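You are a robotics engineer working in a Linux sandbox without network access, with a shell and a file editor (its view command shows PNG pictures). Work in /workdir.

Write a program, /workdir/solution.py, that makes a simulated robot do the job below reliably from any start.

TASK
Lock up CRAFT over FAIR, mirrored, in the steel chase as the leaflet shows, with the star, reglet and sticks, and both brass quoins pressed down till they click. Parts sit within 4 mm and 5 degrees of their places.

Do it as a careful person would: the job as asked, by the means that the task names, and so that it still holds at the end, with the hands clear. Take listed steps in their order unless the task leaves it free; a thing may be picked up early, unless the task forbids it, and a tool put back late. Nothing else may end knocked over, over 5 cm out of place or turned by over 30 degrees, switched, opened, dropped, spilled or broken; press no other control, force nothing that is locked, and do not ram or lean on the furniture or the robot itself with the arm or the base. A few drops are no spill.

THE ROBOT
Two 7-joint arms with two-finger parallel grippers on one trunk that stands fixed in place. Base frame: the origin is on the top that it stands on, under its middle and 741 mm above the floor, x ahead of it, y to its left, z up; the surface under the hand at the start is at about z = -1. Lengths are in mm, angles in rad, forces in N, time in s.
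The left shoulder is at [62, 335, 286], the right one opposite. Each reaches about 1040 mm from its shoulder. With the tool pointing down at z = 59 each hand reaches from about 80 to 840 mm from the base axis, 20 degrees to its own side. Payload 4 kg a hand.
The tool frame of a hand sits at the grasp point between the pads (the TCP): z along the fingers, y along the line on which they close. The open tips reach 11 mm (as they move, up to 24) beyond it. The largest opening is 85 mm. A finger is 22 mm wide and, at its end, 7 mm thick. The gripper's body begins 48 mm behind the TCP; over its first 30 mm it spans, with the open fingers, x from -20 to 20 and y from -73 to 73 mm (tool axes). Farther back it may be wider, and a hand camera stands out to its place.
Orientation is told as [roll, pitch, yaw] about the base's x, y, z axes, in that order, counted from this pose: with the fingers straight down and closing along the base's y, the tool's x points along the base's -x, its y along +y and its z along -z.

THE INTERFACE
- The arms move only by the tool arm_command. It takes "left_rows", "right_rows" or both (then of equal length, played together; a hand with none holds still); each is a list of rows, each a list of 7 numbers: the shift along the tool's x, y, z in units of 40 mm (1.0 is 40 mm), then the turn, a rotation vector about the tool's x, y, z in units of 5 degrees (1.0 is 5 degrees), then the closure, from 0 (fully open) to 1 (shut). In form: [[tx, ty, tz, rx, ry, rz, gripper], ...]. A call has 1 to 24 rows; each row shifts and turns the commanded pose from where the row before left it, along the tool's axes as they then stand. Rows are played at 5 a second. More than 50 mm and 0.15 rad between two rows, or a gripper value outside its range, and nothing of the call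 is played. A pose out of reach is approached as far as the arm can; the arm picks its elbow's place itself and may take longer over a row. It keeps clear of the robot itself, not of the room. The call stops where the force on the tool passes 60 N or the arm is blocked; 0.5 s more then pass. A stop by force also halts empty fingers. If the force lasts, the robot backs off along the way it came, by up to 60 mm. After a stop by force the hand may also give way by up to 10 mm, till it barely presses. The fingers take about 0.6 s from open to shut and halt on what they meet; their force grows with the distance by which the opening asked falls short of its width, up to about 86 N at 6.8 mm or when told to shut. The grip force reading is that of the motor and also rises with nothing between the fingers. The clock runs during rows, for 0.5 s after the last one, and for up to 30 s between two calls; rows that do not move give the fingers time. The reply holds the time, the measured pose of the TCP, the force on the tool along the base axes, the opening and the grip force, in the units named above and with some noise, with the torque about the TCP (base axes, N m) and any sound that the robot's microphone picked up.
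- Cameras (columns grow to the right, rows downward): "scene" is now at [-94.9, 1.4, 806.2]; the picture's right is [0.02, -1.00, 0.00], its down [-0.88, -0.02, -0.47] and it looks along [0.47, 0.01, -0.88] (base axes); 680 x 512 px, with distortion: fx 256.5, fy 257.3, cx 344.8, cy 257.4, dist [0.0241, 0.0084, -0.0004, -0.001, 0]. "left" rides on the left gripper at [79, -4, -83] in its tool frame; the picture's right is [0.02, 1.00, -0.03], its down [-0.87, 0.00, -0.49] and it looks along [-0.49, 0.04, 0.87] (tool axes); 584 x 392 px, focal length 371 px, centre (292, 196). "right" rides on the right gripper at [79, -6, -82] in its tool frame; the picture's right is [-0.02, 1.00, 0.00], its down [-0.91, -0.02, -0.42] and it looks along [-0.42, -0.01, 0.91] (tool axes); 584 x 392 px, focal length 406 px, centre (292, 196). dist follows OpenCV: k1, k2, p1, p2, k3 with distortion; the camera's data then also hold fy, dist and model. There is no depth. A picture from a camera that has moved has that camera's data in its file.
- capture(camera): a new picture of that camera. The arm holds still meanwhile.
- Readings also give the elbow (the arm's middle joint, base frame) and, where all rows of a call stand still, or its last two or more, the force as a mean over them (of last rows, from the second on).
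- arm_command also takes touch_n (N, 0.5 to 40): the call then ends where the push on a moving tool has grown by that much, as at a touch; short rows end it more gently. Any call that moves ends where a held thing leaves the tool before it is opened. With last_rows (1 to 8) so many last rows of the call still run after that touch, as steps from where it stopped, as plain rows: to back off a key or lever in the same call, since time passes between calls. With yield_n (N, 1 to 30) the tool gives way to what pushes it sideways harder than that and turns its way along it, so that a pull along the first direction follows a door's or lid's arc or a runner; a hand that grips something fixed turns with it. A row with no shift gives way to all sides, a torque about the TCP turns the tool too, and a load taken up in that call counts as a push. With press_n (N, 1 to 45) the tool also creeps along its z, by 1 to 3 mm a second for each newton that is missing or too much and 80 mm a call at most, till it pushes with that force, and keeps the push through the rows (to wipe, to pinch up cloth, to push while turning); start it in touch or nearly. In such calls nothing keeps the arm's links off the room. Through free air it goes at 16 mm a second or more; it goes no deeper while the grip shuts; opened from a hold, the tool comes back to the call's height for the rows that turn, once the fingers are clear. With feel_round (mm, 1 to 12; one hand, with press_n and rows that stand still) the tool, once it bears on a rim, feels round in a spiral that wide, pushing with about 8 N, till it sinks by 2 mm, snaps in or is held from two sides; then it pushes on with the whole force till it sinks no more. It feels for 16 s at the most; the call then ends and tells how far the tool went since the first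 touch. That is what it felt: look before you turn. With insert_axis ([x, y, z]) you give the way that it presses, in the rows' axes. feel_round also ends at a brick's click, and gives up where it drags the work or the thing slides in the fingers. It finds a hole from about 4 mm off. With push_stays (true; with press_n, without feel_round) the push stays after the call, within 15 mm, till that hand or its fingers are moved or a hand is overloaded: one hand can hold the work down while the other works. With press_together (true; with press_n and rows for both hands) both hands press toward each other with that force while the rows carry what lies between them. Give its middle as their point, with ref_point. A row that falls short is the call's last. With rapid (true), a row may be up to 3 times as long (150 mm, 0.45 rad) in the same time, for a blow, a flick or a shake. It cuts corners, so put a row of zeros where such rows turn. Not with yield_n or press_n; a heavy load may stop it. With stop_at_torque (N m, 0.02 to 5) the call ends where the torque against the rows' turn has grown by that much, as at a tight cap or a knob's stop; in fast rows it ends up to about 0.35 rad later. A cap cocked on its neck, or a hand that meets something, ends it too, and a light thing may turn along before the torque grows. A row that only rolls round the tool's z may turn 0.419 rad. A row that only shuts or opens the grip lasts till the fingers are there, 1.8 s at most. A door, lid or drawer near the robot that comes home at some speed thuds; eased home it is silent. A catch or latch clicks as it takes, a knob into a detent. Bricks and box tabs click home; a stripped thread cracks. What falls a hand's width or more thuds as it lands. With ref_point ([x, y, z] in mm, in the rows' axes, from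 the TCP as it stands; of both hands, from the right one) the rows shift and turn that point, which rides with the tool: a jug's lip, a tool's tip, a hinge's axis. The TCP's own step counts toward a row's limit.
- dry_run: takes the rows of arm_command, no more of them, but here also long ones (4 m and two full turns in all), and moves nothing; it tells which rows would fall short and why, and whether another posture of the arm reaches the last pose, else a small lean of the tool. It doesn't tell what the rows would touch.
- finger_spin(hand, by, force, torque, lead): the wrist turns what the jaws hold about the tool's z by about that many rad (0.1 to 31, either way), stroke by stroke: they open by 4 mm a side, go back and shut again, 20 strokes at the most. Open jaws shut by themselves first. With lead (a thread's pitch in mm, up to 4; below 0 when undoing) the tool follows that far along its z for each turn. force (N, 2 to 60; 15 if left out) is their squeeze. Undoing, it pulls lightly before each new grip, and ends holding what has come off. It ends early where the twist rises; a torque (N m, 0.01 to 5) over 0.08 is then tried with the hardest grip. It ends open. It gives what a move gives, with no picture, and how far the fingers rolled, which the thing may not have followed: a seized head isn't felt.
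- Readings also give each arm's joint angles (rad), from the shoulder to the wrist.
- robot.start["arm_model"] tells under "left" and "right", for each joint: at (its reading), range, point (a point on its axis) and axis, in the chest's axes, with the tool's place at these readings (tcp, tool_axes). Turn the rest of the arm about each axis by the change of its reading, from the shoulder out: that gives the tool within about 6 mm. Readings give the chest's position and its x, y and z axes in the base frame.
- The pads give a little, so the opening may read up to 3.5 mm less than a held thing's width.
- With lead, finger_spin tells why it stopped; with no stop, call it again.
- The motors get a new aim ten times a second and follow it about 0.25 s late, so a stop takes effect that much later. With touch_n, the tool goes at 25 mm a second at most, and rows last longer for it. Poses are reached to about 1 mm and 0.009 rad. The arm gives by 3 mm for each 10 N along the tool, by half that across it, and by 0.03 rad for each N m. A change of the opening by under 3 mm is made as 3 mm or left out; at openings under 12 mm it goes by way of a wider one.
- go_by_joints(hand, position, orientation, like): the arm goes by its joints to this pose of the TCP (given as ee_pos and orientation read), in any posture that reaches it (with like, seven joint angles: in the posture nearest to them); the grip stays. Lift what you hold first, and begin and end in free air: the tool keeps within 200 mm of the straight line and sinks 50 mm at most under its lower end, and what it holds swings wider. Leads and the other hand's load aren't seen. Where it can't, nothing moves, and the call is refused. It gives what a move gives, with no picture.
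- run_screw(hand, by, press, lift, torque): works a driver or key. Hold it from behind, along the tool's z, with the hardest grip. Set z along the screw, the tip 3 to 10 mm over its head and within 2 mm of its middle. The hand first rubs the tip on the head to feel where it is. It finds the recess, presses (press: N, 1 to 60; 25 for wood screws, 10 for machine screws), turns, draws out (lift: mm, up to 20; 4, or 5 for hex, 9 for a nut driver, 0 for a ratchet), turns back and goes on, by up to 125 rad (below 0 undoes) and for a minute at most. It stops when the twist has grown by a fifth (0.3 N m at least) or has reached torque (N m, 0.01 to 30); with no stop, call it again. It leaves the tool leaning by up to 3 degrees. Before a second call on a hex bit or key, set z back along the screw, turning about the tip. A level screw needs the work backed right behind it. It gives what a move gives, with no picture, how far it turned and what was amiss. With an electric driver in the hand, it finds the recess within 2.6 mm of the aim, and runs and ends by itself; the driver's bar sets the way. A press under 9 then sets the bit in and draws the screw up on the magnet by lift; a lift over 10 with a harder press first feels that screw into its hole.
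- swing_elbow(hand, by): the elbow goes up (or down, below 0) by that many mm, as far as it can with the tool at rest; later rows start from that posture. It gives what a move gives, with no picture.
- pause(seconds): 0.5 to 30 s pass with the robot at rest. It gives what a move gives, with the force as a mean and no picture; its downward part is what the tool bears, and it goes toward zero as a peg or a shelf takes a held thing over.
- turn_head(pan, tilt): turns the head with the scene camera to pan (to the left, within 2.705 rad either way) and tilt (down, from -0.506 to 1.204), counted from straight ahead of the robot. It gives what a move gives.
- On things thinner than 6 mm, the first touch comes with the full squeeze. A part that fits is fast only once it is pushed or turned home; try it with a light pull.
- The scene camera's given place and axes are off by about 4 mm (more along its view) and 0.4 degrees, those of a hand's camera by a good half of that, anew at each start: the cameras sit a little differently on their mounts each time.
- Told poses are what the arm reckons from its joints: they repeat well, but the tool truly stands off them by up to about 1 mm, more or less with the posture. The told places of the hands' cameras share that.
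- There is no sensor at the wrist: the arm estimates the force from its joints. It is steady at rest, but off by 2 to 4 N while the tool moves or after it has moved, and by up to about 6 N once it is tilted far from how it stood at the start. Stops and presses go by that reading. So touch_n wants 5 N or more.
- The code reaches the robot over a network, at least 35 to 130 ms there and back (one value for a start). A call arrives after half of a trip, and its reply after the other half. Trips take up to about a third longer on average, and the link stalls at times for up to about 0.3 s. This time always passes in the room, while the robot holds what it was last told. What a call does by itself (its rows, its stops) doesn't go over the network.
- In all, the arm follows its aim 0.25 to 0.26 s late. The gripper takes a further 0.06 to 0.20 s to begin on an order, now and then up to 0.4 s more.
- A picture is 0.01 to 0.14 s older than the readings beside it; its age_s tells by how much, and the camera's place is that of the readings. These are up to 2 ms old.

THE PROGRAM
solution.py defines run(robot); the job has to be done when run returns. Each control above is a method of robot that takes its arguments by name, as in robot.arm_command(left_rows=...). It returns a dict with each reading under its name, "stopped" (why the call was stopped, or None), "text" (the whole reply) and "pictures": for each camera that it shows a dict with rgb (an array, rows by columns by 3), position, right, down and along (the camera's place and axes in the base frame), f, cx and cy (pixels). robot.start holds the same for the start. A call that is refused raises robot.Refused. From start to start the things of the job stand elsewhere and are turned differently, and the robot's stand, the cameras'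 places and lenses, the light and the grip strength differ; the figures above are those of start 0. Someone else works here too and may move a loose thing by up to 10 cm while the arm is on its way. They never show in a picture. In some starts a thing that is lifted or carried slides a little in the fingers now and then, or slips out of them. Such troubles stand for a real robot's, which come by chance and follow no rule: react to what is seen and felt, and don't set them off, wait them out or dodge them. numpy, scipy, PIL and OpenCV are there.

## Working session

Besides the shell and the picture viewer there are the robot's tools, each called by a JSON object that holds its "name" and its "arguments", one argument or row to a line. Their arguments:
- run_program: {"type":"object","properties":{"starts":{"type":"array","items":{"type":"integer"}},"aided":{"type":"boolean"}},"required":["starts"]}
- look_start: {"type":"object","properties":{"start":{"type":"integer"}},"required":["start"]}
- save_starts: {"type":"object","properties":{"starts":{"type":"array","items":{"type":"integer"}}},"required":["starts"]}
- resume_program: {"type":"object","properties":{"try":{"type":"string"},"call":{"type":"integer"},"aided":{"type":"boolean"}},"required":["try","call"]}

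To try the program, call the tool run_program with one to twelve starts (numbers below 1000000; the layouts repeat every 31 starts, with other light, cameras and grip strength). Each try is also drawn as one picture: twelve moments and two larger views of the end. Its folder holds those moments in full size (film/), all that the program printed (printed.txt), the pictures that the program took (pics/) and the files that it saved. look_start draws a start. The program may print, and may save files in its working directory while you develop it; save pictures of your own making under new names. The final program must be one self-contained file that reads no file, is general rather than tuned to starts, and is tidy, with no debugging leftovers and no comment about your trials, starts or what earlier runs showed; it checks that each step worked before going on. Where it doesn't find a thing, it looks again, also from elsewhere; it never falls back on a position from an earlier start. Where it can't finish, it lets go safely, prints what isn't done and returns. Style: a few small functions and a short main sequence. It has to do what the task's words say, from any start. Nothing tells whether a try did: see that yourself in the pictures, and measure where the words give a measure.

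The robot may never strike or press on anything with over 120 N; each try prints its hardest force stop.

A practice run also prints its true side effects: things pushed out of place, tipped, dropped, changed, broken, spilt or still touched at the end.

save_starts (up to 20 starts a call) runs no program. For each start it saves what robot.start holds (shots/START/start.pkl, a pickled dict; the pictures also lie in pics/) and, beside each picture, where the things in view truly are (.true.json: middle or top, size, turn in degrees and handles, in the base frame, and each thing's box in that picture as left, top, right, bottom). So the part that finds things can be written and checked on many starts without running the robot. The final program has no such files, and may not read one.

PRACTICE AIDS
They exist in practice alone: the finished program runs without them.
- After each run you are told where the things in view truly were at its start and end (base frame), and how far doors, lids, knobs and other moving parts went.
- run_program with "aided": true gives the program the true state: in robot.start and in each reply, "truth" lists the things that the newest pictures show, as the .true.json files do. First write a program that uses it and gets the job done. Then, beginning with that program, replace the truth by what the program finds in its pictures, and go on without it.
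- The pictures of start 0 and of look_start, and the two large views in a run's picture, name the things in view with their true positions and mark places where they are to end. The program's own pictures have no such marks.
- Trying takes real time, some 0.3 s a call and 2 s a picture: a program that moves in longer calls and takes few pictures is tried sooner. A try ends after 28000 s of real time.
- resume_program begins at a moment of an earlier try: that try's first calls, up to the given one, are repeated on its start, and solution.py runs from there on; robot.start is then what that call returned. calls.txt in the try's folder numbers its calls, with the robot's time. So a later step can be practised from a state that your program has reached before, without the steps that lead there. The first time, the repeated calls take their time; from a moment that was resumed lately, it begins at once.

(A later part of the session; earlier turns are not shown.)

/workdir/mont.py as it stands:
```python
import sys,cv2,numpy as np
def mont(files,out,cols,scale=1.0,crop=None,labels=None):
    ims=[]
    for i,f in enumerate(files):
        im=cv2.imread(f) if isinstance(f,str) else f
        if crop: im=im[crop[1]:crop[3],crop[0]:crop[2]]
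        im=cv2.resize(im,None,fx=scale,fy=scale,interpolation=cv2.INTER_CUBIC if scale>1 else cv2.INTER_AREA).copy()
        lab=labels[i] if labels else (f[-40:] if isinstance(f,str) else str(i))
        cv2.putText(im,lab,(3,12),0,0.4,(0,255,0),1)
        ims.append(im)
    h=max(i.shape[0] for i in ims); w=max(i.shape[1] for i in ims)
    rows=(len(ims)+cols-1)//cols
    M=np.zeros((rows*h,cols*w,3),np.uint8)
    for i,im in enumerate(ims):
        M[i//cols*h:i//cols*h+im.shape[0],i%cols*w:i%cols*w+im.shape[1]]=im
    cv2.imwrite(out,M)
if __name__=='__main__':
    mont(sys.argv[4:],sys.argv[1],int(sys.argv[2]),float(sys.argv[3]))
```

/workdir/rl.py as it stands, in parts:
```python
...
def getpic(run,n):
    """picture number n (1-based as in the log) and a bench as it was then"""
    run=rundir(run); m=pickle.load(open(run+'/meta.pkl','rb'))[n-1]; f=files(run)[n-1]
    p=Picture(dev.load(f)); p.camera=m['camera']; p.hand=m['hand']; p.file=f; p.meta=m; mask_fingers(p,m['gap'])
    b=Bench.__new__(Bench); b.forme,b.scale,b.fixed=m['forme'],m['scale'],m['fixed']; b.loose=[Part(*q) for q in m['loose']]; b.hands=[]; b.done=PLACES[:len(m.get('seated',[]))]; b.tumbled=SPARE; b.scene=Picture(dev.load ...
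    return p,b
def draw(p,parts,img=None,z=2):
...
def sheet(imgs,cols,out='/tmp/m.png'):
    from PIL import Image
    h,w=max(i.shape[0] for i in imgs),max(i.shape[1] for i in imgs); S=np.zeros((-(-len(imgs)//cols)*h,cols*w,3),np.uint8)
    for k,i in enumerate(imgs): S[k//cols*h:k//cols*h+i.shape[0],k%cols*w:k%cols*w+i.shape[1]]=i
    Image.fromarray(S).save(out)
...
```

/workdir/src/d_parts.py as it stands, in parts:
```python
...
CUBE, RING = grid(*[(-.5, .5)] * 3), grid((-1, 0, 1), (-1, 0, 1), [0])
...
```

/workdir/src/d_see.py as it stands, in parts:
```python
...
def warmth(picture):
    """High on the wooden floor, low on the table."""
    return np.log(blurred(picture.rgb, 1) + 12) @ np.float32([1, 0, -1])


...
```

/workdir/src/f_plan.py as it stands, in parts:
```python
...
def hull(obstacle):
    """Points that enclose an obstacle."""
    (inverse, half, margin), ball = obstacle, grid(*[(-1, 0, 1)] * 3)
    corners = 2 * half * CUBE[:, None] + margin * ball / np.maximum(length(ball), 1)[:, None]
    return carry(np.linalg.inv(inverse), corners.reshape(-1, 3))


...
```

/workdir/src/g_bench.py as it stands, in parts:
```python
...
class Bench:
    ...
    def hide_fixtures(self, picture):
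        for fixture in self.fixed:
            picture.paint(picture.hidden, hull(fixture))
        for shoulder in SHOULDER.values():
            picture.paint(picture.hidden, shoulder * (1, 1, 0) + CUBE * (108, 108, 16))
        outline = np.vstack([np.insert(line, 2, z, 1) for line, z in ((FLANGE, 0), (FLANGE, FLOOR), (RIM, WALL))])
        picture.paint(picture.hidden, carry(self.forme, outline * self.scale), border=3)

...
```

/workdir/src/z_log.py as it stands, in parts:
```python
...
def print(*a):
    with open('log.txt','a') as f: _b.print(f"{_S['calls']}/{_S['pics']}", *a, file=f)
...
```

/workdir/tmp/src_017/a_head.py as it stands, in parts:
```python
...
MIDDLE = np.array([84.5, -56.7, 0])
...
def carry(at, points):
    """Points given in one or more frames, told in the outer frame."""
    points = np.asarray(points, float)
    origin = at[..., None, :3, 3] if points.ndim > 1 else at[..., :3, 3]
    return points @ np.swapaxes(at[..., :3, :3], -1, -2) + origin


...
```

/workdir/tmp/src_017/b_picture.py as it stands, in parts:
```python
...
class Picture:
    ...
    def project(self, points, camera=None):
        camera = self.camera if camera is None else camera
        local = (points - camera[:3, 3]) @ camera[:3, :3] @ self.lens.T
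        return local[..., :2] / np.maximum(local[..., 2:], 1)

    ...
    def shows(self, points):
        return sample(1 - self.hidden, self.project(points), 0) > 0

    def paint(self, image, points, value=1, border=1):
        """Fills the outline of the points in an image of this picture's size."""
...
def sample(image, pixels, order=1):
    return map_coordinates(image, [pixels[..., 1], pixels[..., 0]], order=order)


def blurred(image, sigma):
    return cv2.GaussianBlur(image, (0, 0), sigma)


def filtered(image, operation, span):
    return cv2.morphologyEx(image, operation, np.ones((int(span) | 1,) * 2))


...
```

```bash
cd /workdir; python3 rl.py 3 1 019_start276:71,74,75,94,95 019_start221:73,76,77; grep -h "CHECK" runs/019_start{276,221,254,257,273,271,260}/log.txt | grep -v "stick\|quoin" | sed 's/.*CHECK //' | awk '{printf "%s | ", $0; if ($1=="F" && ++n%2==0) print ""}' | sed 's/  */ /g; s/ 0\. 0\. *\]/]/g'
```

```text
T [ 1.8 -0.1 0. -2.] 206 | F [-0. 0. 0. 1.] 205 | A [ 0.6 -0.03 0. 0.5] 263 | R [ 1.2 -0.07 0. -1.5] 267 | C [ 0.6 -0.04 0. 1.5] 229 | reglet [ 0.6 -0.03 0. -0.] 202 | star [ 1.1 -1.86 0. -2.5] 300 | R [-0.67 -1.16 0. 0.] 240 | I [ 7.12 -2.08 0. -5.] 113 | I [ 6.09 -1.48 0. 174.79] 80 | I [ 6.09 -1.49 1.25 174.82] 77 | I [10.12 -2.19 0. 5.] 104 | I [ 10.64 -2.35 0. -176.13] 65 | I [ 10.68 -1.45 0. -174.63 -6. 3. ] 81 | I [ 3.54 -1.36 0. -1.5] 119 | A [ 1.2 -0.05 0. -0.5] 223 | F [ 1.15 -1.25 0. 1.] 164 | 
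T [ 0.12 -1.19 0. -1.] 203 | F [-0.54 -0.66 0. 2.5] 214 | A [ 0. 0. 0. -0.5] 256 | R [ 0.6 0.06 0. -0.] 278 | C [ 0.65 -0.54 0. -0.] 230 | reglet [ 0.06 -0.6 0. -0.] 231 | star [ 0.12 -1.19 0. -0.5] 273 | R [ 0.12 -1.19 0. -0.5] 229 | I [ 7.08 -3.33 0. -6.5] 90 | I [ 6.14 -2.26 1.25 -9.48] 77 | I [ 4.02 -3.13 0. -4.] 110 | A [ 1.27 -0.44 0. -1.5] 215 | F [ 2.38 -4.54 0. -0.] 155 | 
T [-0.03 -1.2 0. -1.5] 229 | F [-0.02 -0.6 0. 0.5] 219 | A [ 0.6 -0.02 0. -0.5] 281 | R [ 1.18 -0.63 0. -0.5] 283 | C [ 1.18 -0.63 0. 0.5] 228 | reglet [ 0.58 -0.62 0. 0.] 234 | star [213.02 134.49 47.75 6. -12. 63. ] -14 | star [ 0.6 -0.02 0. 0.5] 296 | R [ 0.58 -0.61 0. -0.] 253 | I [ 1.15 -1.83 0. 4.] 98 | A [128.65 134.54 19.02 131.59 60.24 -34.66] -15 | A [ 1.18 -0.63 0. 0.] 208 | F [ 2.35 -1.86 0. 0.] 141 | 
T [ 1.24 -0.52 0. -3.] 176 | F [ 1.24 -0.52 0. 1.] 204 | A [ 1.15 0.69 0. -0.5] 243 | R [ 1.2 0.09 0. -2.5] 230 | C [ 1.2 0.08 0. -0.] 212 | reglet [ 0.04 -0.6 0. -0.] 203 | star [ 0.6 0.04 0. -0.5] 261 | R [0. 0. 0. 0.] 227 | I [ 1.28 -1.11 0. -0.] 111 | A [ 0.72 -1.75 0. -1.] 213 | F [-144.01 1.16 0. -0.43 3. 12. ] -2 | 
F [ 0.69 -1.15 0. 1.] 150 | T [ 0. 0. 0. -1.5] 200 | F [ 1.33 -1.06 0. -1.5] 178 | 
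A [ 1.19 0.13 0. -0.5] 244 | R [ 0.66 -0.53 0. -1.] 201 | C [ 0. 0. 0. -0.] 195 | reglet [0. 0. 0. 0.] 177 | star [ 0.6 0.07 0. -1.] 271 | R [ 4.31 -0.73 0. 0.] 221 | I [2.98 0.34 0. 0.] 110 | A [ 1.86 -0.39 0. 1.5] 134 | F [ 0.66 -0.53 0. 5.5] 85 | T [ 0.6 0.07 0. -1.] 200 | F [ 0. 0. 0. -1.] 197 | 
A [ 0.52 0.67 0. -0.] 241 | R [ 0.07 -0.6 0. -1.] 242 | C [ 0.07 -0.6 0. 1.5] 208 | reglet [ 0.67 -0.53 0. -0.] 169 | star [ 1.33 -1.05 0. 1.] 272 | R [ 0.07 -0.6 0. -1.] 242 | I [ 4.24 -0.1 0. -2.] 122 | A [ 1.79 0.21 0. -0.5] 234 | T [-0.53 -0.67 0. -0.] 204 | F [-1.19 -0.14 0. 3.] 208 | A [-0. -0. 0. 0.] 285 | R [ 1.19 0.14 0. -0.5] 212 | C [1.19 0.14 0. 1.5] 238 | reglet [ 0.67 -0.52 0. 0.] 219 | star [ 0.67 -0.53 0. -0.] 297 | R [-0.07 0.6 0. -0.5] 240 | I [ 0.74 -1.12 0. 0.5] 117 | A [ 0.81 -1.72 0. -1.] 229 | F [ 0.74 -1.12 0. -1.] 161 | 
```

View /tmp/m.png

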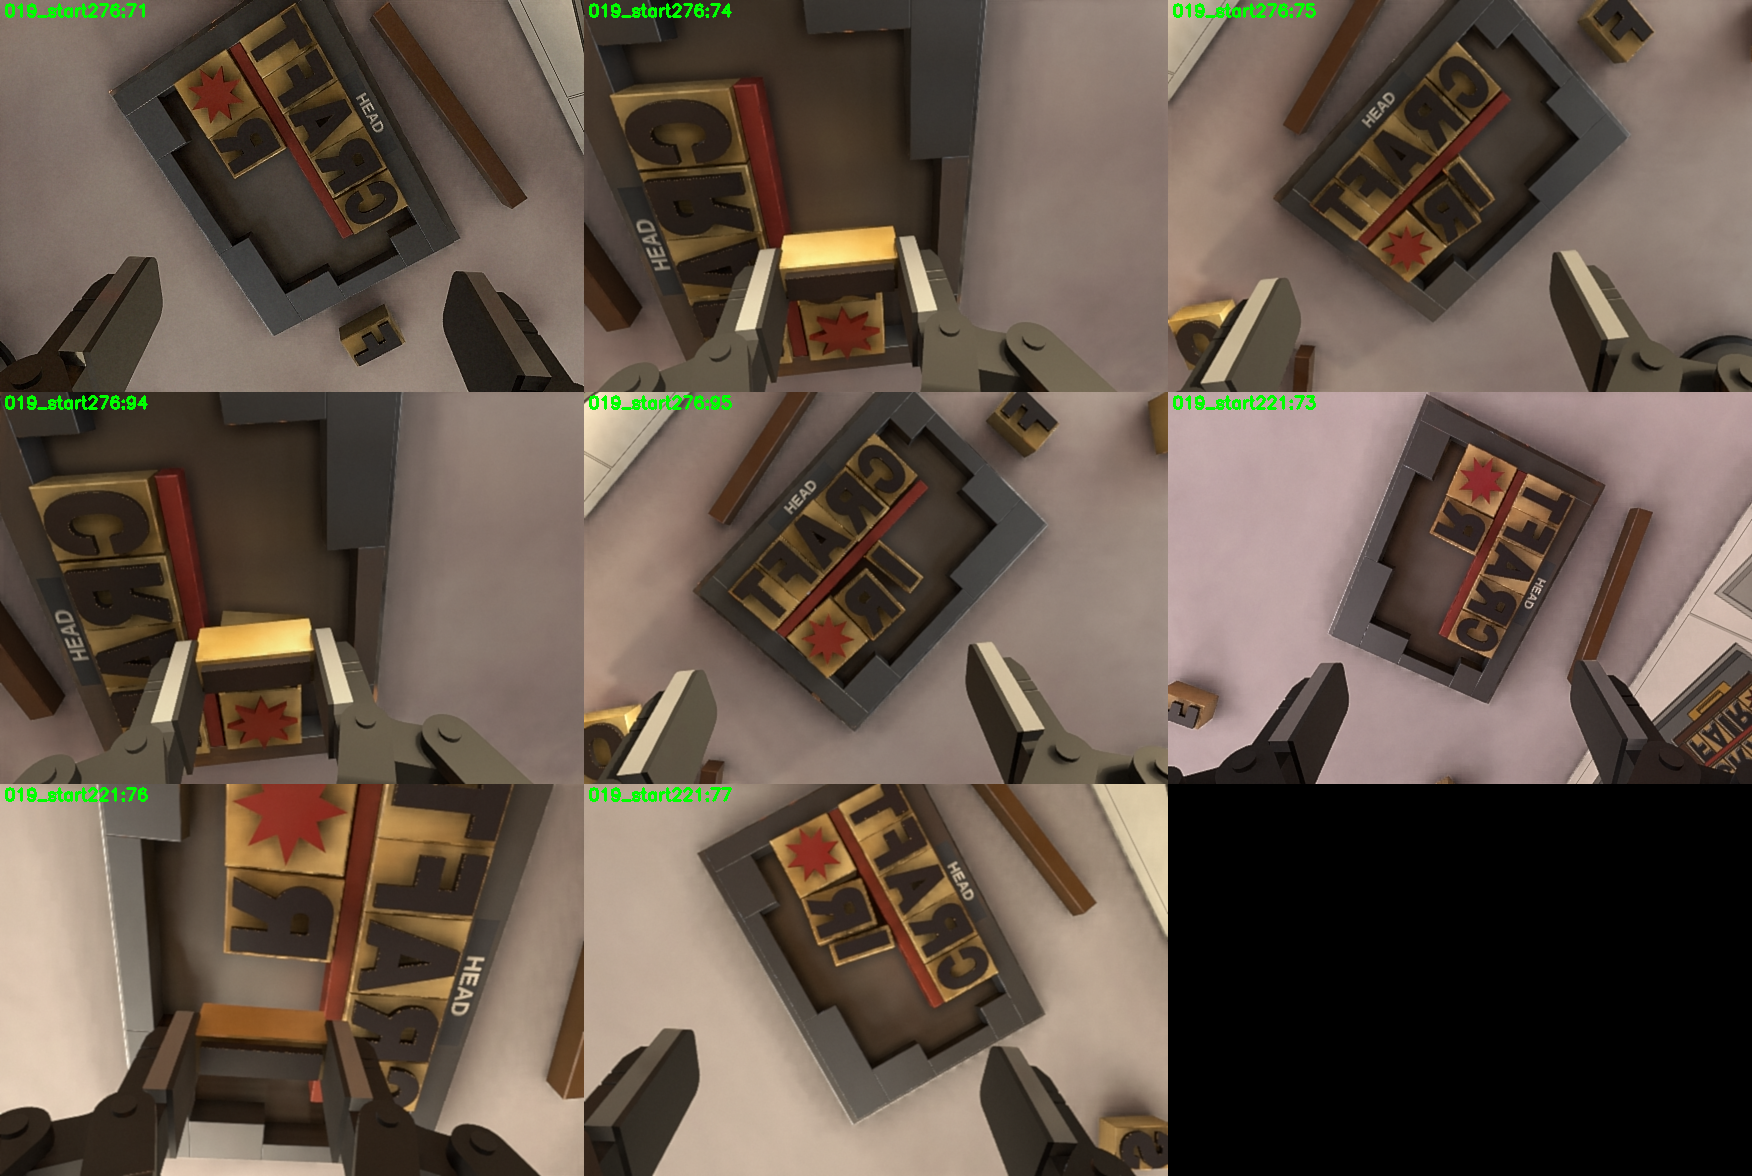

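```bash
cd /workdir; awk -F/ '$1>=300' runs/019_start264/log.txt | grep -v "   chase" | cut -c1-210
```

```text
300/60    CHECK A [-0.08 -1.2   0.    0.    0.    0.  ] 227
300/60 R 0 597.5
301/60   plan [('right', [356.0, -215.0, 33.0, 85.0, 0.0, 0.0], 38.9, [299.0, -49.0, 76.0, 274.0, 0.0, 0.0])]
304/61    saw [('R', [356, -215, 84, 0, 0], 249, True, 192)]
305/61   plan [('right', [356.0, -215.0, 33.0, 84.0, 0.0, 0.0], 38.9, [299.0, -49.0, 76.0, 274.0, 0.0, 0.0])]
309/61    gap 39.2 38.9 22.3 [-0.2  1.1  0.2] [-0.52 -0.17  0.07]
315/63    held [-0.52  1.24 -4.5 ] 0.969 32
316/63    down True 0.7 [-1.6 -1.4 -0.8]
317/63    slide True [-1.05 -5.24 -0.5 ] [ 0.33 -1.3   0.64]
318/63    slide True [ 4.44 -4.01 -0.6 ] [ 1.51 -1.29  0.44]
323/64    CHECK R [-4.19  0.29  0.    0.5   0.    0.  ] 220
323/64 C 0 625.9
324/64   plan [('right', [57.0, 232.0, 27.0, 268.0, 0.0, 45.0], 38.9, [238.0, 133.0, 28.0, 270.0, 0.0, 45.0])]
327/65    saw [('C', [58, 248, 268, 0, 0], 267, False, 233)]
328/65   plan [('right', [57.0, 231.0, 27.0, 268.0, 0.0, 45.0], 38.9, [208.0, 163.0, 28.0, 270.0, 0.0, 45.0])]
331/66    saw [('C', [57, 248, 268, 0, 0], 250, True, 217)]
332/66   plan [('right', [63.0, 231.0, 27.0, 292.0, 0.0, 45.0], 38.9, [245.0, 162.0, 28.0, 295.0, 0.0, 45.0])]
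336/66    gap 42.0 38.9 22.6 [-2.7  0.6  1.5] [0.05 0.27 1.1 ]
337/66 TROUBLE the C is not between the fingers
340/66    posture right [1.011, 0.22, 1.171, 2.011, 2.74, -0.829, -2.559] [463.2, -300.9, 240.5]
341/66    STRAIGHTEN right [ 0.54  0.46  1.77  1.72  2.69 -1.52 -2.54]
342/66    posture right [-0.646, 0.068, 0.024, 1.489, -0.003, 1.588, 0.009] [330.2, -540.3, 400.3]
343/66 C 1 676.0
344/66   plan [('left', [63.0, 231.0, 25.0, 113.0, 0.0, -45.0], 38.9, [253.0, 167.0, 25.0, 145.0, 0.0, -45.0])]
348/67    saw [('S', [57, 253, 277, 0, 0], 108, False, 107)]
348/67   search [ 38. 189.   0.]
351/68    saw [('C', [57, 251, 275, 0, 0], 225, False, 196)]
351/68   search [ 38. 459.   0.]
356/69    saw []
356/69   search [278. 279.   0.]
360/70    saw [('C', [56, 252, 274, 0, 0], 158, False, 143)]
360/70   search [  38. -111.    0.]
364/71    saw []
364/71   search [488. 429.   0.]
368/72    saw []
368/72   search [248. 639.   0.]
371/73    saw []
371/73   search [-82.  99.   0.]
376/74    saw [('C', [56, 251, 274, 0, 0], 238, False, 215)]
376/74   search [-22. 609.   0.]
380/74    posture left [-0.436, -0.429, 1.129, 2.063, 0.394, 1.089, 0.021] [-31.7, 626.7, 284.5]
381/75    saw []
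381/75   search [ 308. -291.    0.]
383/75    posture left [0.229, 0.101, 0.997, 1.714, -0.082, 1.377, 0.117] [329.6, 539.9, 332.2]
386/76    saw []
386/76   search [ -52. -291.    0.]
390/77    saw []
390/77   search [  8. 279.   0.]
399/78    saw [('C', [56, 251, 274, 0, 0], 247, False, 223)]
399/78   search [ 548. -291.    0.]
402/78    posture left [0.269, 0.099, 1.051, 1.719, -0.094, 1.372, 0.134] [329.3, 540.5, 332.3]
406/79    saw [('short stick', [354, -333, 20, 0, 0], 123, True, 57)]
406/79   search [ 158. -531.    0.]
409/80    saw []
409/80   search [398.  69.   0.]
413/80    posture left [1.1, 0.044, 0.127, 1.995, 0.433, 0.911, -1.21] [351.8, 81.4, 281.4]
414/81    saw []
414/81   search [ 788. -351.    0.]
416/81    posture left [0.269, 0.103, 1.047, 1.717, -0.093, 1.374, 0.133] [330.4, 540.5, 332.3]
419/82    saw []
419/82   search [ 308. -681.    0.]
422/83    saw []
422/83   search [308. 759.   0.]
427/84    saw []
427/84   search [ 998. -231.    0.]
432/85    saw [('star', [1072, -407, 116, 0, 0], 106, True, 64), ('short stick', [1132, -432, 63, 0, 0], 92, False, 82)]
432/85   search [ 668. -561.    0.]
435/86    saw []
435/86   search [578. 669.   0.]
439/86    posture left [0.045, 0.48, 0.932, 1.581, -0.531, 0.881, 0.312] [536.6, 649.5, 282.4]
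440/87    saw []
440/87   search [ 968. -501.    0.]
442/87    posture left [0.293, 0.105, 1.073, 1.716, -0.093, 1.374, 0.131] [330.4, 540.0, 332.8]
445/88    saw [('long stick', [1079, -501, 108, 0, 0], 190, False, 180)]
445/88   search [   8. -381.    0.]
449/89    saw []
450/89   plan [('right', [57.0, 235.0, 25.0, 274.0, 0.0, 45.0], 38.9, [238.0, 133.0, 25.0, 270.0, 0.0, 45.0])]
456/90    saw [('C', [56, 252, 276, 0, 0], 250, False, 221)]
457/90   plan [('right', [58.0, 238.0, 25.0, 276.0, 0.0, 45.0], 38.9, [245.0, 167.0, 25.0, 300.0, 0.0, 45.0])]
461/91    saw [('C', [57, 251, 276, 0, 0], 264, False, 237)]
466/91   plan [('left', [58.0, 238.0, 30.0, 96.0, 0.0, -45.0], 38.9, [250.0, 172.0, 30.0, 150.0, 0.0, -45.0])]
470/92    saw [('C', [57, 252, 276, 0, 0], 243, False, 216)]
470/92 TROUBLE no C is found
473/92    posture right [1.325, 0.349, 1.695, 2.007, 2.597, -1.004, -2.478] [443.1, -320.1, 264.6]
474/92    STRAIGHTEN right [ 0.53  0.47  1.77  1.72  2.68 -1.52 -2.52]
474/92 Not done, since it found no way there; nothing moved. Not in place: C, reglet, star, R, I, A, F, short stick, long stick, short quoin, long quoin.
474/92 END 1091 211
```

```bash
cd /workdir; cat > /tmp/v.py <<'E'
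from rl import *
imgs=[]
for n in (64,65,66,68,78,91):
    p,b=getpic('019_start264',n); b.hide_fixtures(p)
    q=[x for x in getpic('019_start264',n+1)[1].loose if x.kind=='C']
    i=draw(p,q,z=1); i[p.hidden>0]=i[p.hidden>0]*[.6,.6,1]+[0,0,0]; cv2.putText(i,str(n),(4,16),0,.55,(0,255,0),2); imgs.append(i)
sheet(imgs,3)
E
cp /tmp/v.py v.py; python3 v.py; grep -n "calibrated" runs/019_start264/log.txt | cut -c1-200
```

```text
6:33/6 calibrated left [0.   0.   7.22] [270.   -19.5    0.   -86.5    0.99] [317.11  57.9  -86.31   0.97  -1.25  -1.2    5.03   0.07  -0.13   0.06] 0.97 0.800524934383202
7:61/12 calibrated right [0.   0.   7.46] [269.23 -16.95   0.   -86.56   0.99] [316.51  58.41 -86.11   0.97   1.7    0.25   1.28  -0.02   0.21  -0.14] 0.972 0.8323529411764706
```

View /tmp/m.png

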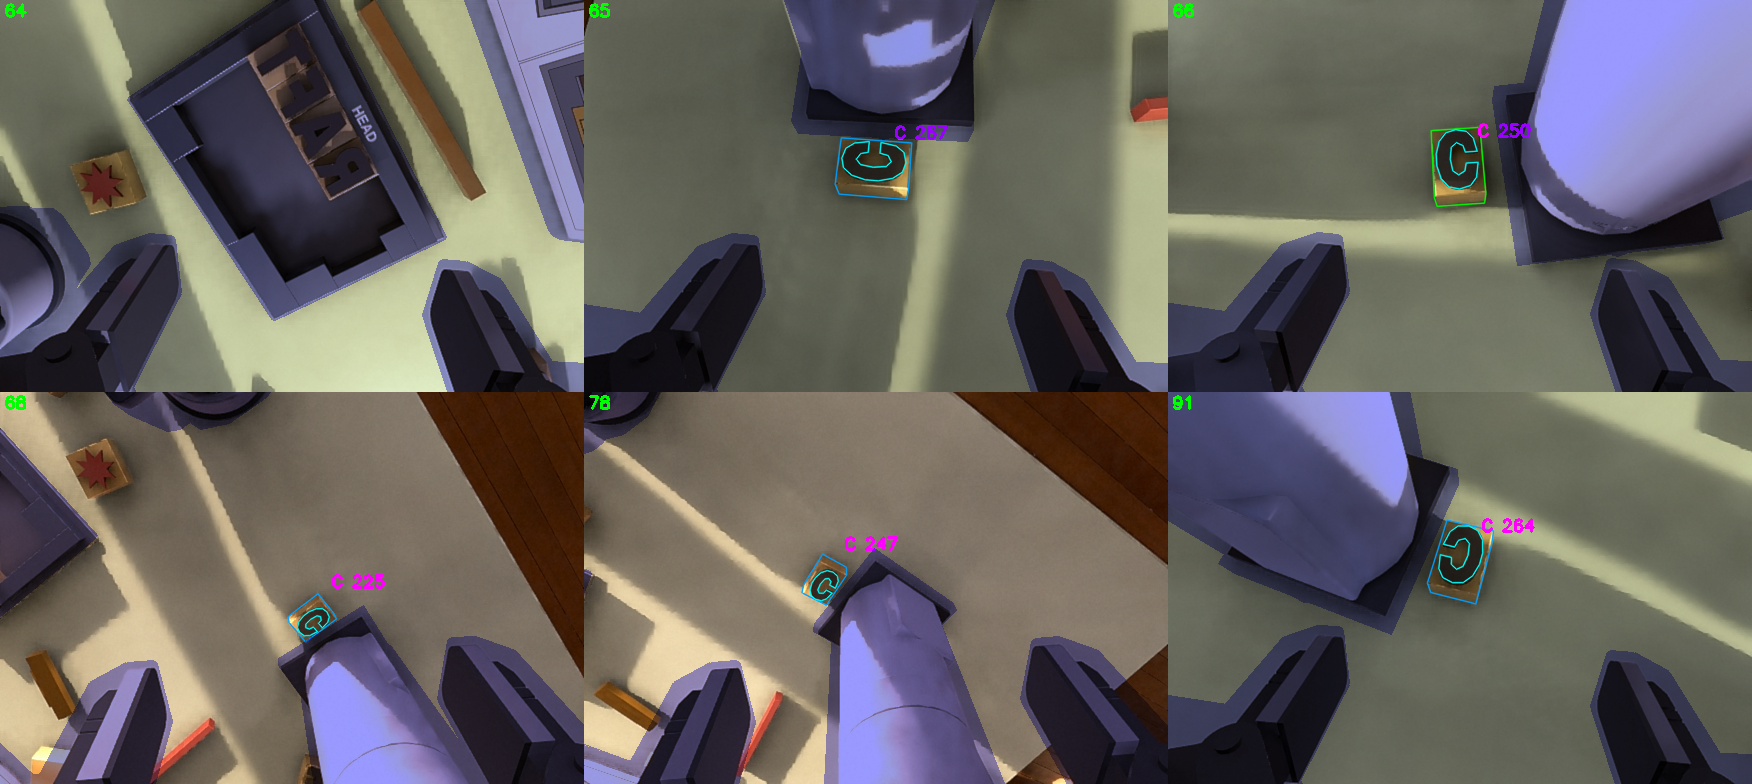

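```bash
cd /workdir; grep "saw\|search" runs/019_start271/log.txt | awk -F/ '$1<260' | cut -c1-330 | head -50; grep "\[4[6-9][0-9], -1[0-2][0-9]," runs/019_start271/log.txt | cut -c1-250 | head -20; grep fixtures runs/019_start271/log.txt
```

```text
61/12   search [165. 158.   0.]
64/13    saw [('O', [429, 262, 74, 90, 0], 149, False, 61), ('A', [248, 304, 256, 0, 0], 157, False, 136), ('R', [116, 110, 2, 0, 0], 297, True, 221), ('T', [306, 196, 318, 0, 0], 240, True, 166), ('reglet', [419, 72, 98, 0, 0], 278, True, 11)]
64/13   search [ 345. -172.    0.]
67/14    saw [('F', [483, -111, -3, 0, 0], 157, False, 94), ('S', [380, -200, 250, 0, 0], 294, True, 219), ('R', [418, -275, 173, 0, 0], 290, True, 206), ('star', [405, -366, 62, 0, 0], 218, False, 149), ('F', [310, -290, 274, 0, 0], 232, True, 141), ('long quoin', [225, -173, 160, 90, 0], 187, True, 125), ('short quoin', [320, 
67/14   search [315. 308.   0.]
72/15    saw [('A', [246, 304, 256, 0, 0], 289, True, 183), ('O', [426, 263, 74, 90, 0], 135, True, 29), ('I', [143, 341, 55, 0, 0], 152, False, 111), ('A', [149, 451, 260, 0, 0], 151, False, 133), ('long stick', [492, 397, 4, 0, 0], 73, False, 73), ('long stick', [315, 340, 174, 0, 0], 250, True, 145)]
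72/15   search [435. -82.   0.]
75/16    saw [('star', [406, -364, 61, 0, 0], 171, False, 117), ('F', [483, -110, -3, 0, 0], 226, False, 149)]
75/16   search [  75. -142.    0.]
78/17    saw [('C', [89, -115, 152, 0, 0], 249, True, 222)]
78/17   search [105. 458.   0.]
82/18    saw [('A', [150, 449, 259, 0, 0], 284, True, 181), ('I', [145, 340, 56, 0, 0], 176, True, 95)]
82/18   search [525. 428.   0.]
85/19    saw [('reglet', [380, 709, 174, 0, 0], 92, False, 68), ('short stick', [456, 394, 5, 0, 0], 136, True, 26)]
85/19   search [ 225. -472.    0.]
90/20    saw [('star', [405, -365, 62, 0, 0], 335, True, 166)]
90/20   search [ 585. -232.    0.]
93/21    saw [('F', [483, -111, -2, 0, 0], 107, False, 70)]
93/21   search [-15.  98.   0.]
99/22    saw []
99/22   search [ 465. -502.    0.]
105/23    saw []
105/23   search [225. 668.   0.]
110/24    saw []
110/24   search [ -45. -412.    0.]
116/25    saw []
116/25   search [675. 518.   0.]
122/26    saw []
122/26   search [-75. -52.   0.]
129/27    saw []
129/27   search [ 255. -712.    0.]
134/28    saw []
134/28   search [ 585. -112.    0.]
138/29    saw [('F', [482, -111, -2, 0, 0], 233, False, 149)]
138/29   search [-75. 398.   0.]
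144/30    saw []
144/30   search [315. 788.   0.]
148/31    saw []
148/31   search [ 585. -592.    0.]
153/32    saw [('reglet', [611, -611, 83, 0, 0], 87, True, 33)]
153/32   search [ 15. 698.   0.]
158/33    saw [('reglet', [305, 786, 84, 0, 0], 70, False, 24)]
158/33   search [1005. -682.    0.]
163/34    saw [('star', [974, -645, 128, 0, 0], 183, True, 115)]
169/35    saw [('T', [305, 196, 316, 0, 0], 266, True, 186)]
187/38   search [315. 250.   0.]
190/39    saw []
190/39   search [405. -80.   0.]
193/40    saw [('F', [483, -110, -2, 0, 0], 232, False, 153)]
193/40   search [ 75. 130.   0.]
67/14    saw [('F', [483, -111, -3, 0, 0], 157, False, 94), ('S', [380, -200, 250, 0, 0], 294, True, 219), ('R', [418, -275, 173, 0, 0], 290, True, 206), ('star', [405, -366, 62, 0, 0], 218, False, 149), ('F', [310, -290, 274, 0, 0], 232, True, 141),
75/16    saw [('star', [406, -364, 61, 0, 0], 171, False, 117), ('F', [483, -110, -3, 0, 0], 226, False, 149)]
93/21    saw [('F', [483, -111, -2, 0, 0], 107, False, 70)]
138/29    saw [('F', [482, -111, -2, 0, 0], 233, False, 149)]
193/40    saw [('F', [483, -110, -2, 0, 0], 232, False, 153)]
208/44    saw [('F', [483, -111, -2, 0, 0], 176, False, 116)]
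233/49    saw [('F', [482, -110, -3, 0, 0], 179, False, 117)]
264/55    saw [('F', [482, -111, -3, 0, 0], 179, False, 110)]
605/108    saw [('F', [483, -110, -2, 0, 0], 205, False, 132)]
617/111    saw [('F', [483, -110, -2, 0, 0], 137, False, 87)]
647/117    saw [('F', [482, -110, -4, 0, 0], 132, False, 105)]
712/130    saw [('F', [483, -111, -2, 0, 0], 237, False, 144)]
716/131    saw [('F', [484, -111, -2, 0, 0], 263, False, 173)]
721/132    saw [('F', [483, -111, -4, 0, 0], 231, False, 152)]
725/133    saw [('F', [483, -111, -3, 0, 0], 169, False, 99)]
731/134    saw [('S', [381, -200, 250, 0, 0], 302, True, 227), ('F', [483, -111, -3, 0, 0], 191, False, 118), ('long quoin', [225, -173, 159, 90, 0], 163, False, 114), ('short quoin', [320, -147, 98, 90, 0], 125, True, 94)]
750/138    saw [('F', [483, -111, -2, 0, 0], 222, False, 145)]
778/145    saw [('F', [482, -110, -4, 0, 0], 240, False, 153)]
837/156    saw [('F', [483, -111, -2, 0, 0], 237, False, 145)]
841/157    saw [('F', [483, -111, -4, 0, 0], 267, False, 175)]
9/0 fixtures [267.5   24.5   -4.    83.5    0.98] 0.8102774190601069 477.49160111716867 116.98407634064631 266.5 0.868125 0.5459082752116159
```

```bash
cd /workdir; cat > v.py <<'E'
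from rl import *
imgs=[]
for a in sys.argv[1:]:
  r,ns=a.split(':')
  for n in map(int,ns.split(',')):
    p,b=getpic(r,n); b.hide_fixtures(p)
    q=[x for x in getpic(r,n+1)[1].loose if p.shows(x.pose[None,:3])[0] or 1]
    i=draw(p,q,z=1); i[p.hidden>0]=i[p.hidden>0]*[.6,.6,1]+[0,0,0]; cv2.putText(i,str(n),(4,16),0,.55,(0,255,0),2); imgs.append(i)
sheet(imgs,3)
E
python3 v.py 019_start271:29,130,131,132,32,34
```

```text
(no output)
```

View /tmp/m.png

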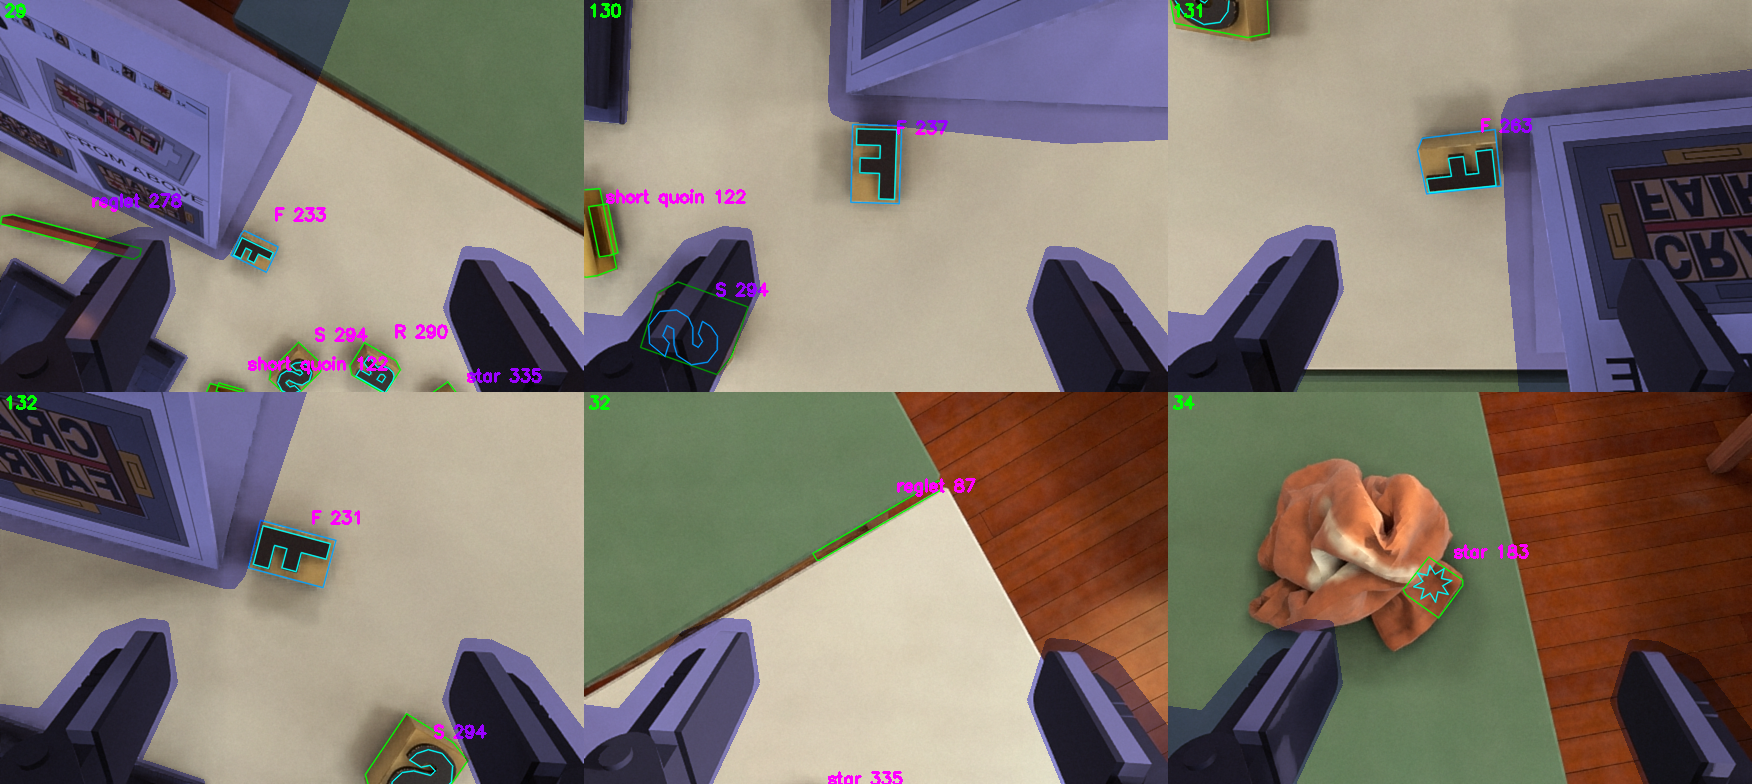

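```bash
cd /workdir; cp -r src tmp/src_019; cat src/b_picture.py src/c_edges.py; cat dev.py | head -40; cat bm.py
```

```text
# ---------------------------------------------------------------- pictures

class Picture:
    """An undistorted picture with its camera's frame; hidden marks what the fingers cover."""

    def __init__(self, data):
        self.lens = np.array([[data["f"], 0, data["cx"]],
                              [0, data.get("fy", data["f"]), data["cy"]], [0, 0, 1]], float)
        self.rgb = np.asarray(data["rgb"], np.float32)
        if "dist" in data:
            self.rgb = cv2.undistort(self.rgb, self.lens, np.array(data["dist"], float))
        self.camera = np.eye(4)
        self.camera[:3] = np.transpose([data[k] for k in ("right", "down", "along", "position")])
        self.grey = np.log(self.rgb.mean(2) + 20)
        self.hidden = np.zeros(self.grey.shape, np.uint8)

    def project(self, points, camera=None):
        camera = self.camera if camera is None else camera
        local = (points - camera[:3, 3]) @ camera[:3, :3] @ self.lens.T
        return local[..., :2] / np.maximum(local[..., 2:], 1)

    def ground(self, pixels, z):
        """Where the rays through the pixels meet the height z."""
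        rays = np.insert(pixels, 2, 1, -1) @ np.linalg.inv(self.lens).T @ self.camera[:3, :3].T
        return self.camera[:3, 3] + rays * (z - self.camera[2, 3]) / np.minimum(rays[..., 2:], -.01)

    def per_mm(self):
        return self.lens[0, 0] / self.camera[2, 3]

    def shows(self, points):
        return sample(1 - self.hidden, self.project(points), 0) > 0

    def paint(self, image, points, value=1, border=1):
        """Fills the outline of the points in an image of this picture's size."""
        depth = (points - self.camera[:3, 3]) @ self.camera[:3, 2:3] - 30
        ahead = depth[:, 0] > 0
        share = depth[ahead] / (depth[ahead] - depth[~ahead, None])
        points = np.vstack([points[ahead], *(points[ahead] + share * (points[~ahead, None] - points[ahead]))])
        if len(points):
            hull = cv2.convexHull(np.int32(self.project(points).round()))
            cv2.fillConvexPoly(image, hull, value)
            cv2.polylines(image, [hull], True, value, border)


def sample(image, pixels, order=1):
    return map_coordinates(image, [pixels[..., 1], pixels[..., 0]], order=order)


def blurred(image, sigma):
    return cv2.GaussianBlur(image, (0, 0), sigma)


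def filtered(image, operation, span):
    return cv2.morphologyEx(image, operation, np.ones((int(span) | 1,) * 2))


def ramp(values, low, high):
    return np.clip((values - low) / (high - low), 0, 1)


# ---------------------------------------------------------------- seeing the chase and the leaflet

def match_pattern(picture, grey, points, darkness, guesses):
    """The [x, y, z, yaw, scale] at which a pattern of light and dark fits best, and how well."""
    grey, pattern = blurred(grey, 1.2), (darkness.mean() - darkness) / darkness.std()

    def score(rows):
        pixels = picture.project(carry(frame(rows[:, :4]), points * rows[:, 4, None, None]))
        seen = sample(grey, np.clip(pixels, 0, np.array(grey.shape[::-1]) - 1))
        return (seen * pattern).mean(1) / (seen.std(1) + .05)

    return max((climb(score, guess, (8, 8, 0, 4, .03))
                for guess in guesses[np.argsort(-score(guesses))[:8]]), key=lambda found: found[1])


def spot_chase(picture, guesses):
    """The chase as a dark oblong on the light table; the guesses are for its middle."""
    for spacing in (14, 3.5):
        points = grid(np.arange(-126, 127, spacing), np.arange(-98, 99, spacing), [FLOOR])
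        dark = (np.abs(points[:, :2]) < (109, 81)).all(1).astype(float)
        guesses, score = match_pattern(picture, picture.grey, points, dark, np.atleast_2d(guesses))
    return guesses, score


def spot_leaflet(picture, chase):
    """The middle of the leaflet's lower edge; it faces one of the long sides of the chase."""
    flat = grid(np.arange(-246, 247, 12), np.arange(4, 341, 12), [0])
    dark = sum(shade * ramp(np.array([w, h]) / 2 - np.abs(flat[:, :2] - (x, y)), -6, 6).prod(1)
               for x, y, w, h, shade in PRINT)
    guesses = [[*carry(frame([*chase[:3], yaw]), [x, y, 0]), yaw + turn, .93]
               for yaw in (chase[3], chase[3] + 180)
               for x, y, turn in grid(range(-140, 141, 20), range(110, 291, 20), range(-24, 25, 8))]
    detail = picture.grey - blurred(picture.grey, 8)
    evened = .3 * detail / (np.sqrt(blurred(detail ** 2, 8)) + .05)
    return match_pattern(picture, evened, carry(frame([0, 0, 0, 0, SHEET_SLOPE]), flat), dark,
                         np.array(guesses))


def find_edges(picture, camera, edges, reach):
    """For short edges in space: which are seen, a pixel on each as seen, and their normals."""
    along = np.linspace(.15, .85, 9)[:, None]
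    pixels = picture.project(edges[:, :1] + along * (edges[:, 1:] - edges[:, :1]), camera)
    normals = (pixels[:, -1] - pixels[:, 0])[:, ::-1] * (-1, 1)
    normals /= length(normals)[:, None] + 1e-9
    offsets = np.arange(-reach - 1, reach + 1.01, .125)
    across = pixels[:, :, None] + offsets[:, None] * normals[:, None, None]
    profile = sample(blurred(picture.rgb.mean(2), .7), across).mean(1)
    contrast = np.abs(profile[:, 16:] - profile[:, :-16]) / (profile.mean(1, keepdims=True) + 20)
    seen = (contrast.max(1) > .06) & sample(1 - picture.hidden, across, 0).all((1, 2))
    found = pixels[:, 4] + offsets[contrast.argmax(1) + 8, None] * normals
    return seen, found[seen], normals[seen]


def chase_edges(eye):
    """Pieces of those edges of the chase that stand out alone as seen from the eye."""
    edges = []
    for outline, z, usable in ((WELL, WALL, lambda slant: not 0 < slant < .25),
                               (WELL, FLOOR, lambda slant: slant > .45),
                               (RIM, WALL, lambda slant: slant > .55 or slant < -.25),
                               (FLANGE, FLOOR, lambda slant: 0 < slant < .4)):
        corners = np.c_[outline, np.full(len(outline), z)]
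        for a, b in zip(corners, np.roll(corners, -1, 0)):
            inward = np.cross(b - a, [0, 0, 1]) / length(b - a)
            if usable((eye - a) @ inward / (eye[2] - z)):
                points = np.linspace(a, b, int(length(b - a) / 13) + 1)
                edges += zip(points[:-1], points[1:])
    return np.array(edges)


def fit_chase(pictures, guess, spread, reaches):
    """Fits the forme's [x, y, yaw, scale] and the six errors of the camera's mount to the edges
    in the pictures. Gives these and the share of the edges that agree."""
    def in_view(values, picture, edges):
        at = frame([values[0], values[1], 0, values[2]])
        return picture.camera @ frame(values[4:]), carry(at, edges * values[3])

    def errors(change):
        misses = []
        for picture, model, (seen, pixels, normals) in zip(pictures, models, found):
            camera, middles = in_view(guess + change * spread, picture, model[seen].mean(1))
            misses.append(((picture.project(middles, camera) - pixels) * normals).sum(1))
        return np.concatenate(misses)

    to_forme = np.linalg.inv(frame([guess[0], guess[1], 0, guess[2]]))
    models = [chase_edges(carry(to_forme, p.camera[:3, 3]) / guess[3]) for p in pictures]
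    change = np.zeros(len(guess))
    for reach in reaches:
        found = [find_edges(p, *in_view(guess + change * spread, p, model), reach)
                 for p, model in zip(pictures, models)]
        change = least_squares(lambda c: np.r_[errors(c), np.tile(c / 10, 50)], change,
                               loss="cauchy", f_scale=reach / 5).x
    return guess + change * spread, np.sum(np.abs(errors(change)) < 1) / (len(errors(change)) + 5)


def measure_chase(pictures, rough, spread):
    """The best fit from guesses around a rough [x, y, z, yaw, scale] of the chase's middle."""
    corner = carry(frame(rough[:4]), -MIDDLE * rough[4])[:2]
    return max((fit_chase(pictures, np.r_[corner + offset, rough[3:], np.zeros(6)], spread, (10, 7, 4, 3, 2, 2))
                for offset in 9 * RING[:, :2]), key=lambda found: found[1])


import numpy as np, cv2, json, pickle, glob
from mont import mont
def load(path):
    path=path.replace('.png','').replace('.json','')
    d=json.load(open(path+'.json')); d={k:(np.array(v) if isinstance(v,list) else v) for k,v in d.items()}
    d['rgb']=cv2.imread(path+'.png')[:,:,::-1].copy(); return d
def proj(p,X):
    X=np.asarray(X,float)-p['position']; z=X@p['along']; x=X@p['right']/z; y=X@p['down']/z
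    if 'dist' in p:
        k1,k2,p1,p2,k3=p['dist']; r=x*x+y*y; k=1+k1*r+k2*r*r+k3*r**3
        x,y=x*k+2*p1*x*y+p2*(r+2*x*x),y*k+p1*(r+2*y*y)+2*p2*x*y
    return np.stack([p['f']*x+p['cx'],p.get('fy',p['f'])*y+p['cy']],-1)
def top(p,c,size,res,z,yaw=0):
    "x up, y left"
    h,w=int(size[0]/res),int(size[1]/res)
    i,j=np.mgrid[:h,:w]; a=-(i-(h-1)/2)*res; b=-(j-(w-1)/2)*res
    cs,sn=np.cos(yaw),np.sin(yaw)
    X=np.stack([c[0]+cs*a-sn*b,c[1]+sn*a+cs*b,np.full(a.shape,z)],-1)
    uv=proj(p,X).astype(np.float32)
    return cv2.remap(p['rgb'],uv[...,0],uv[...,1],cv2.INTER_CUBIC)
def start(s): return pickle.load(open(f'/workdir/shots/{s}/start.pkl','rb'))
def truth(s):
    out=[]
    for c in('scene','left','right'):
        for t in json.load(open(f'/workdir/shots/{s}/pics/000_{c}.true.json'))['things']:
            if not any(o['name']==t['name'] and o['centre']==t['centre'] for o in out): out.append(t)
    return out
def plane(p,o,a,b,ra,rb,res,gain=1,step=20):
    A=np.arange(ra[0],ra[1],res); B=np.arange(rb[1],rb[0],-res)
    X=np.array(o)+A[None,:,None]*np.array(a)+B[:,None,None]*np.array(b)
    uv=proj(p,X).astype(np.float32); im=cv2.remap(p['rgb'],uv[...,0],uv[...,1],cv2.INTER_CUBIC)
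    im=np.clip(im*float(gain),0,255).astype(np.uint8)[:,:,::-1].copy(); ov=im.copy()
    for k in range(-1000,1001,step):
        c=int(round((k-ra[0])/res)); r=int(round((rb[1]-k)/res))
        cv2.line(ov,(c,0),(c,9999),(255,255,0)); cv2.line(ov,(0,r),(9999,r),(255,255,0))
    im=cv2.addWeighted(im,.75,ov,.25,0)
    for k in range(-1000,1001,step*2):
        c=int(round((k-ra[0])/res)); r=int(round((rb[1]-k)/res))
        cv2.putText(im,str(k),(c-8,10),0,.35,(255,0,255)); cv2.putText(im,str(k),(0,r+3),0,.35,(255,0,255))
    return im
import os; os.environ['OPENBLAS_NUM_THREADS']='1'
from mkset import *
import rl, json
E=[e for e in pickle.load(open('tmp/set.pkl','rb')) if e['parts'] and 'seated' not in e]
SYM={'star':90,'I':180,'O':180,'S':180}
def sym(k): return SYM.get(k,360 if k in WIDTHS else 180)
def ident(picture, point, choices, scale):
    rough = likely_parts([Patch(picture, point, 1.8)], point * (1, 1, 0), choices, scale)
    patch = Patch(picture, point, .6)
    return [refine(patch, part, scale) for part in rough[:22]]
def work(a):
    i,tune=a; rl.TUNE=tune; e=E[i]; p=load(e); out=[]; rng=np.random.default_rng(i)
    for j in rng.permutation(len(e['parts']))[:2]:
        t=e['parts'][j]
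        if t['score']<25: continue
        fine=ident(p,np.r_[t['pose'][:2]+rng.normal(0,4,2),10],guises(SPARE),e['scale'])
        def right(q):
            per=360 if ('quoin' in t['kind'] and t['pose'][4]) else sym(t['kind'])
            if t['kind'] in SPARE: return q.kind in SPARE
            return q.kind==t['kind'] and abs(q.pose[4]-t['pose'][4])<1 and abs(wrap(q.pose[3]-t['pose'][3],per))<15
        g=[q for q in fine if right(q)]; b=[q for q in fine if not right(q) and q.overlaps(Part(t['kind'],t['pose'],t['k']))]
        g=best_of(*g) if g else None; b=best_of(*b) if b else None
        out.append(dict(G=g and (g.kind,g.pose,g.scale,g.score,True),B=b and (b.kind,b.pose,b.scale,b.score),i=i,j=int(j),kind=t['kind'],rest=t['pose'][4:],h=p.camera[2,3],cal=e['cal'],g=g.score if g else 0,b=b.score if b else 0,bk=b and (b.kind,b.pose[4:].tolist()),rank=min([n for n,q in enumerate(fine) if right(q)],default=99),
            dyaw=wrap(g.pose[3]-t['pose'][3],sym(t['kind'])) if g else 99,off=(g.pose[:2]-t['pose'][:2]+t['off']) if g else np.array([9,9]),ds=g.scale/t['k'] if g else 0))
    return out
def bench(tune,step=4,show=True):
    with Pool(2) as pool: R=sum(pool.map(work,[(i,tune) for i in range(0,len(E),step)],4),[])
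    m=np.array([(r['g']-r['b'])/max(r['g'],r['b'],1) for r in R]); need=np.array([r['kind'] not in SPARE for r in R])
    c=[r for r in R if r['cal'] and r['g'] and r['kind'] not in SPARE]
    print(tune,len(R),'wrong',(m<0).sum(),'(needed',((m<0)&need).sum(),') margins',np.percentile(m,[3,10,25,50]).round(3),'off',np.percentile([length(r['off']) for r in c],[50,90,98]),'rank',np.percentile([r['rank'] for r in R],[90,99,100]),'yaw',np.percentile([abs(r['dyaw']) for r in c],[50,90,98]),flush=True)
    if show:
        for r,x in zip(R,m):
            if x<.02: print('  ',r['i'],r['j'],r['kind'],r['rest'],round(r['h']),round(r['g']),round(r['b']),r['bk'],r['rank'])
    return R
if __name__=='__main__':
    cv2.setNumThreads(1); base={}
    for a in sys.argv[2:]:
        t=time.time(); R=bench({**base,**eval(f'dict({a})')},int(sys.argv[1]),len(sys.argv)==3); print(round(time.time()-t))
    pickle.dump(R,open('tmp/R.pkl','wb'))
```

```bash
cd /workdir; cat > t27.py <<'E'
from rl import *
import json
def beyond_table(scene, around):
    green, pixels = np.log(blurred(scene.rgb, 1) + 12) @ (-.5, 1, -.5), scene.project(around)
    other = np.uint8((green > np.median(sample(green, pixels)) + .12) | (warmth(scene) > .55))
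    _, labels = cv2.connectedComponents(filtered(1 - (other | scene.hidden), cv2.MORPH_OPEN, 3))
    table = np.uint8(np.isin(labels, sample(labels, pixels, 0)) & (labels > 0))
    return 1 - filtered(table | scene.hidden, cv2.MORPH_CLOSE, 25)
imgs=[]; seen=set()
for run in sorted(glob.glob('runs/01[1-9]_*'))[::-1]:
    s=run.split('start')[1]
    if s in seen or not os.path.exists(run+'/meta.pkl'): continue
    seen.add(s)
    try: p,b=getpic('/workdir/'+run,13)
    except Exception as e: continue
    sc=b.scene; sc.paint(sc.hidden,hull(b.fixed[-1]))
    m=beyond_table(sc,carry(b.forme,MIDDLE+160*RING))
    i=np.uint8(sc.rgb.clip(0,255)).copy(); cs,_=cv2.findContours(m,cv2.RETR_LIST,cv2.CHAIN_APPROX_NONE); i[m>0]=i[m>0]*[.5,.5,1]+[0,0,0]; cv2.drawContours(i,cs,-1,(255,0,0),1); cv2.putText(i,s,(4,30),0,1,(0,255,0),2)
    imgs.append(cv2.resize(i,None,fx=.55,fy=.55,interpolation=cv2.INTER_AREA))
print(len(imgs)); sheet(imgs[:20],5)
E
python3 t27.py
```

```text
15
```

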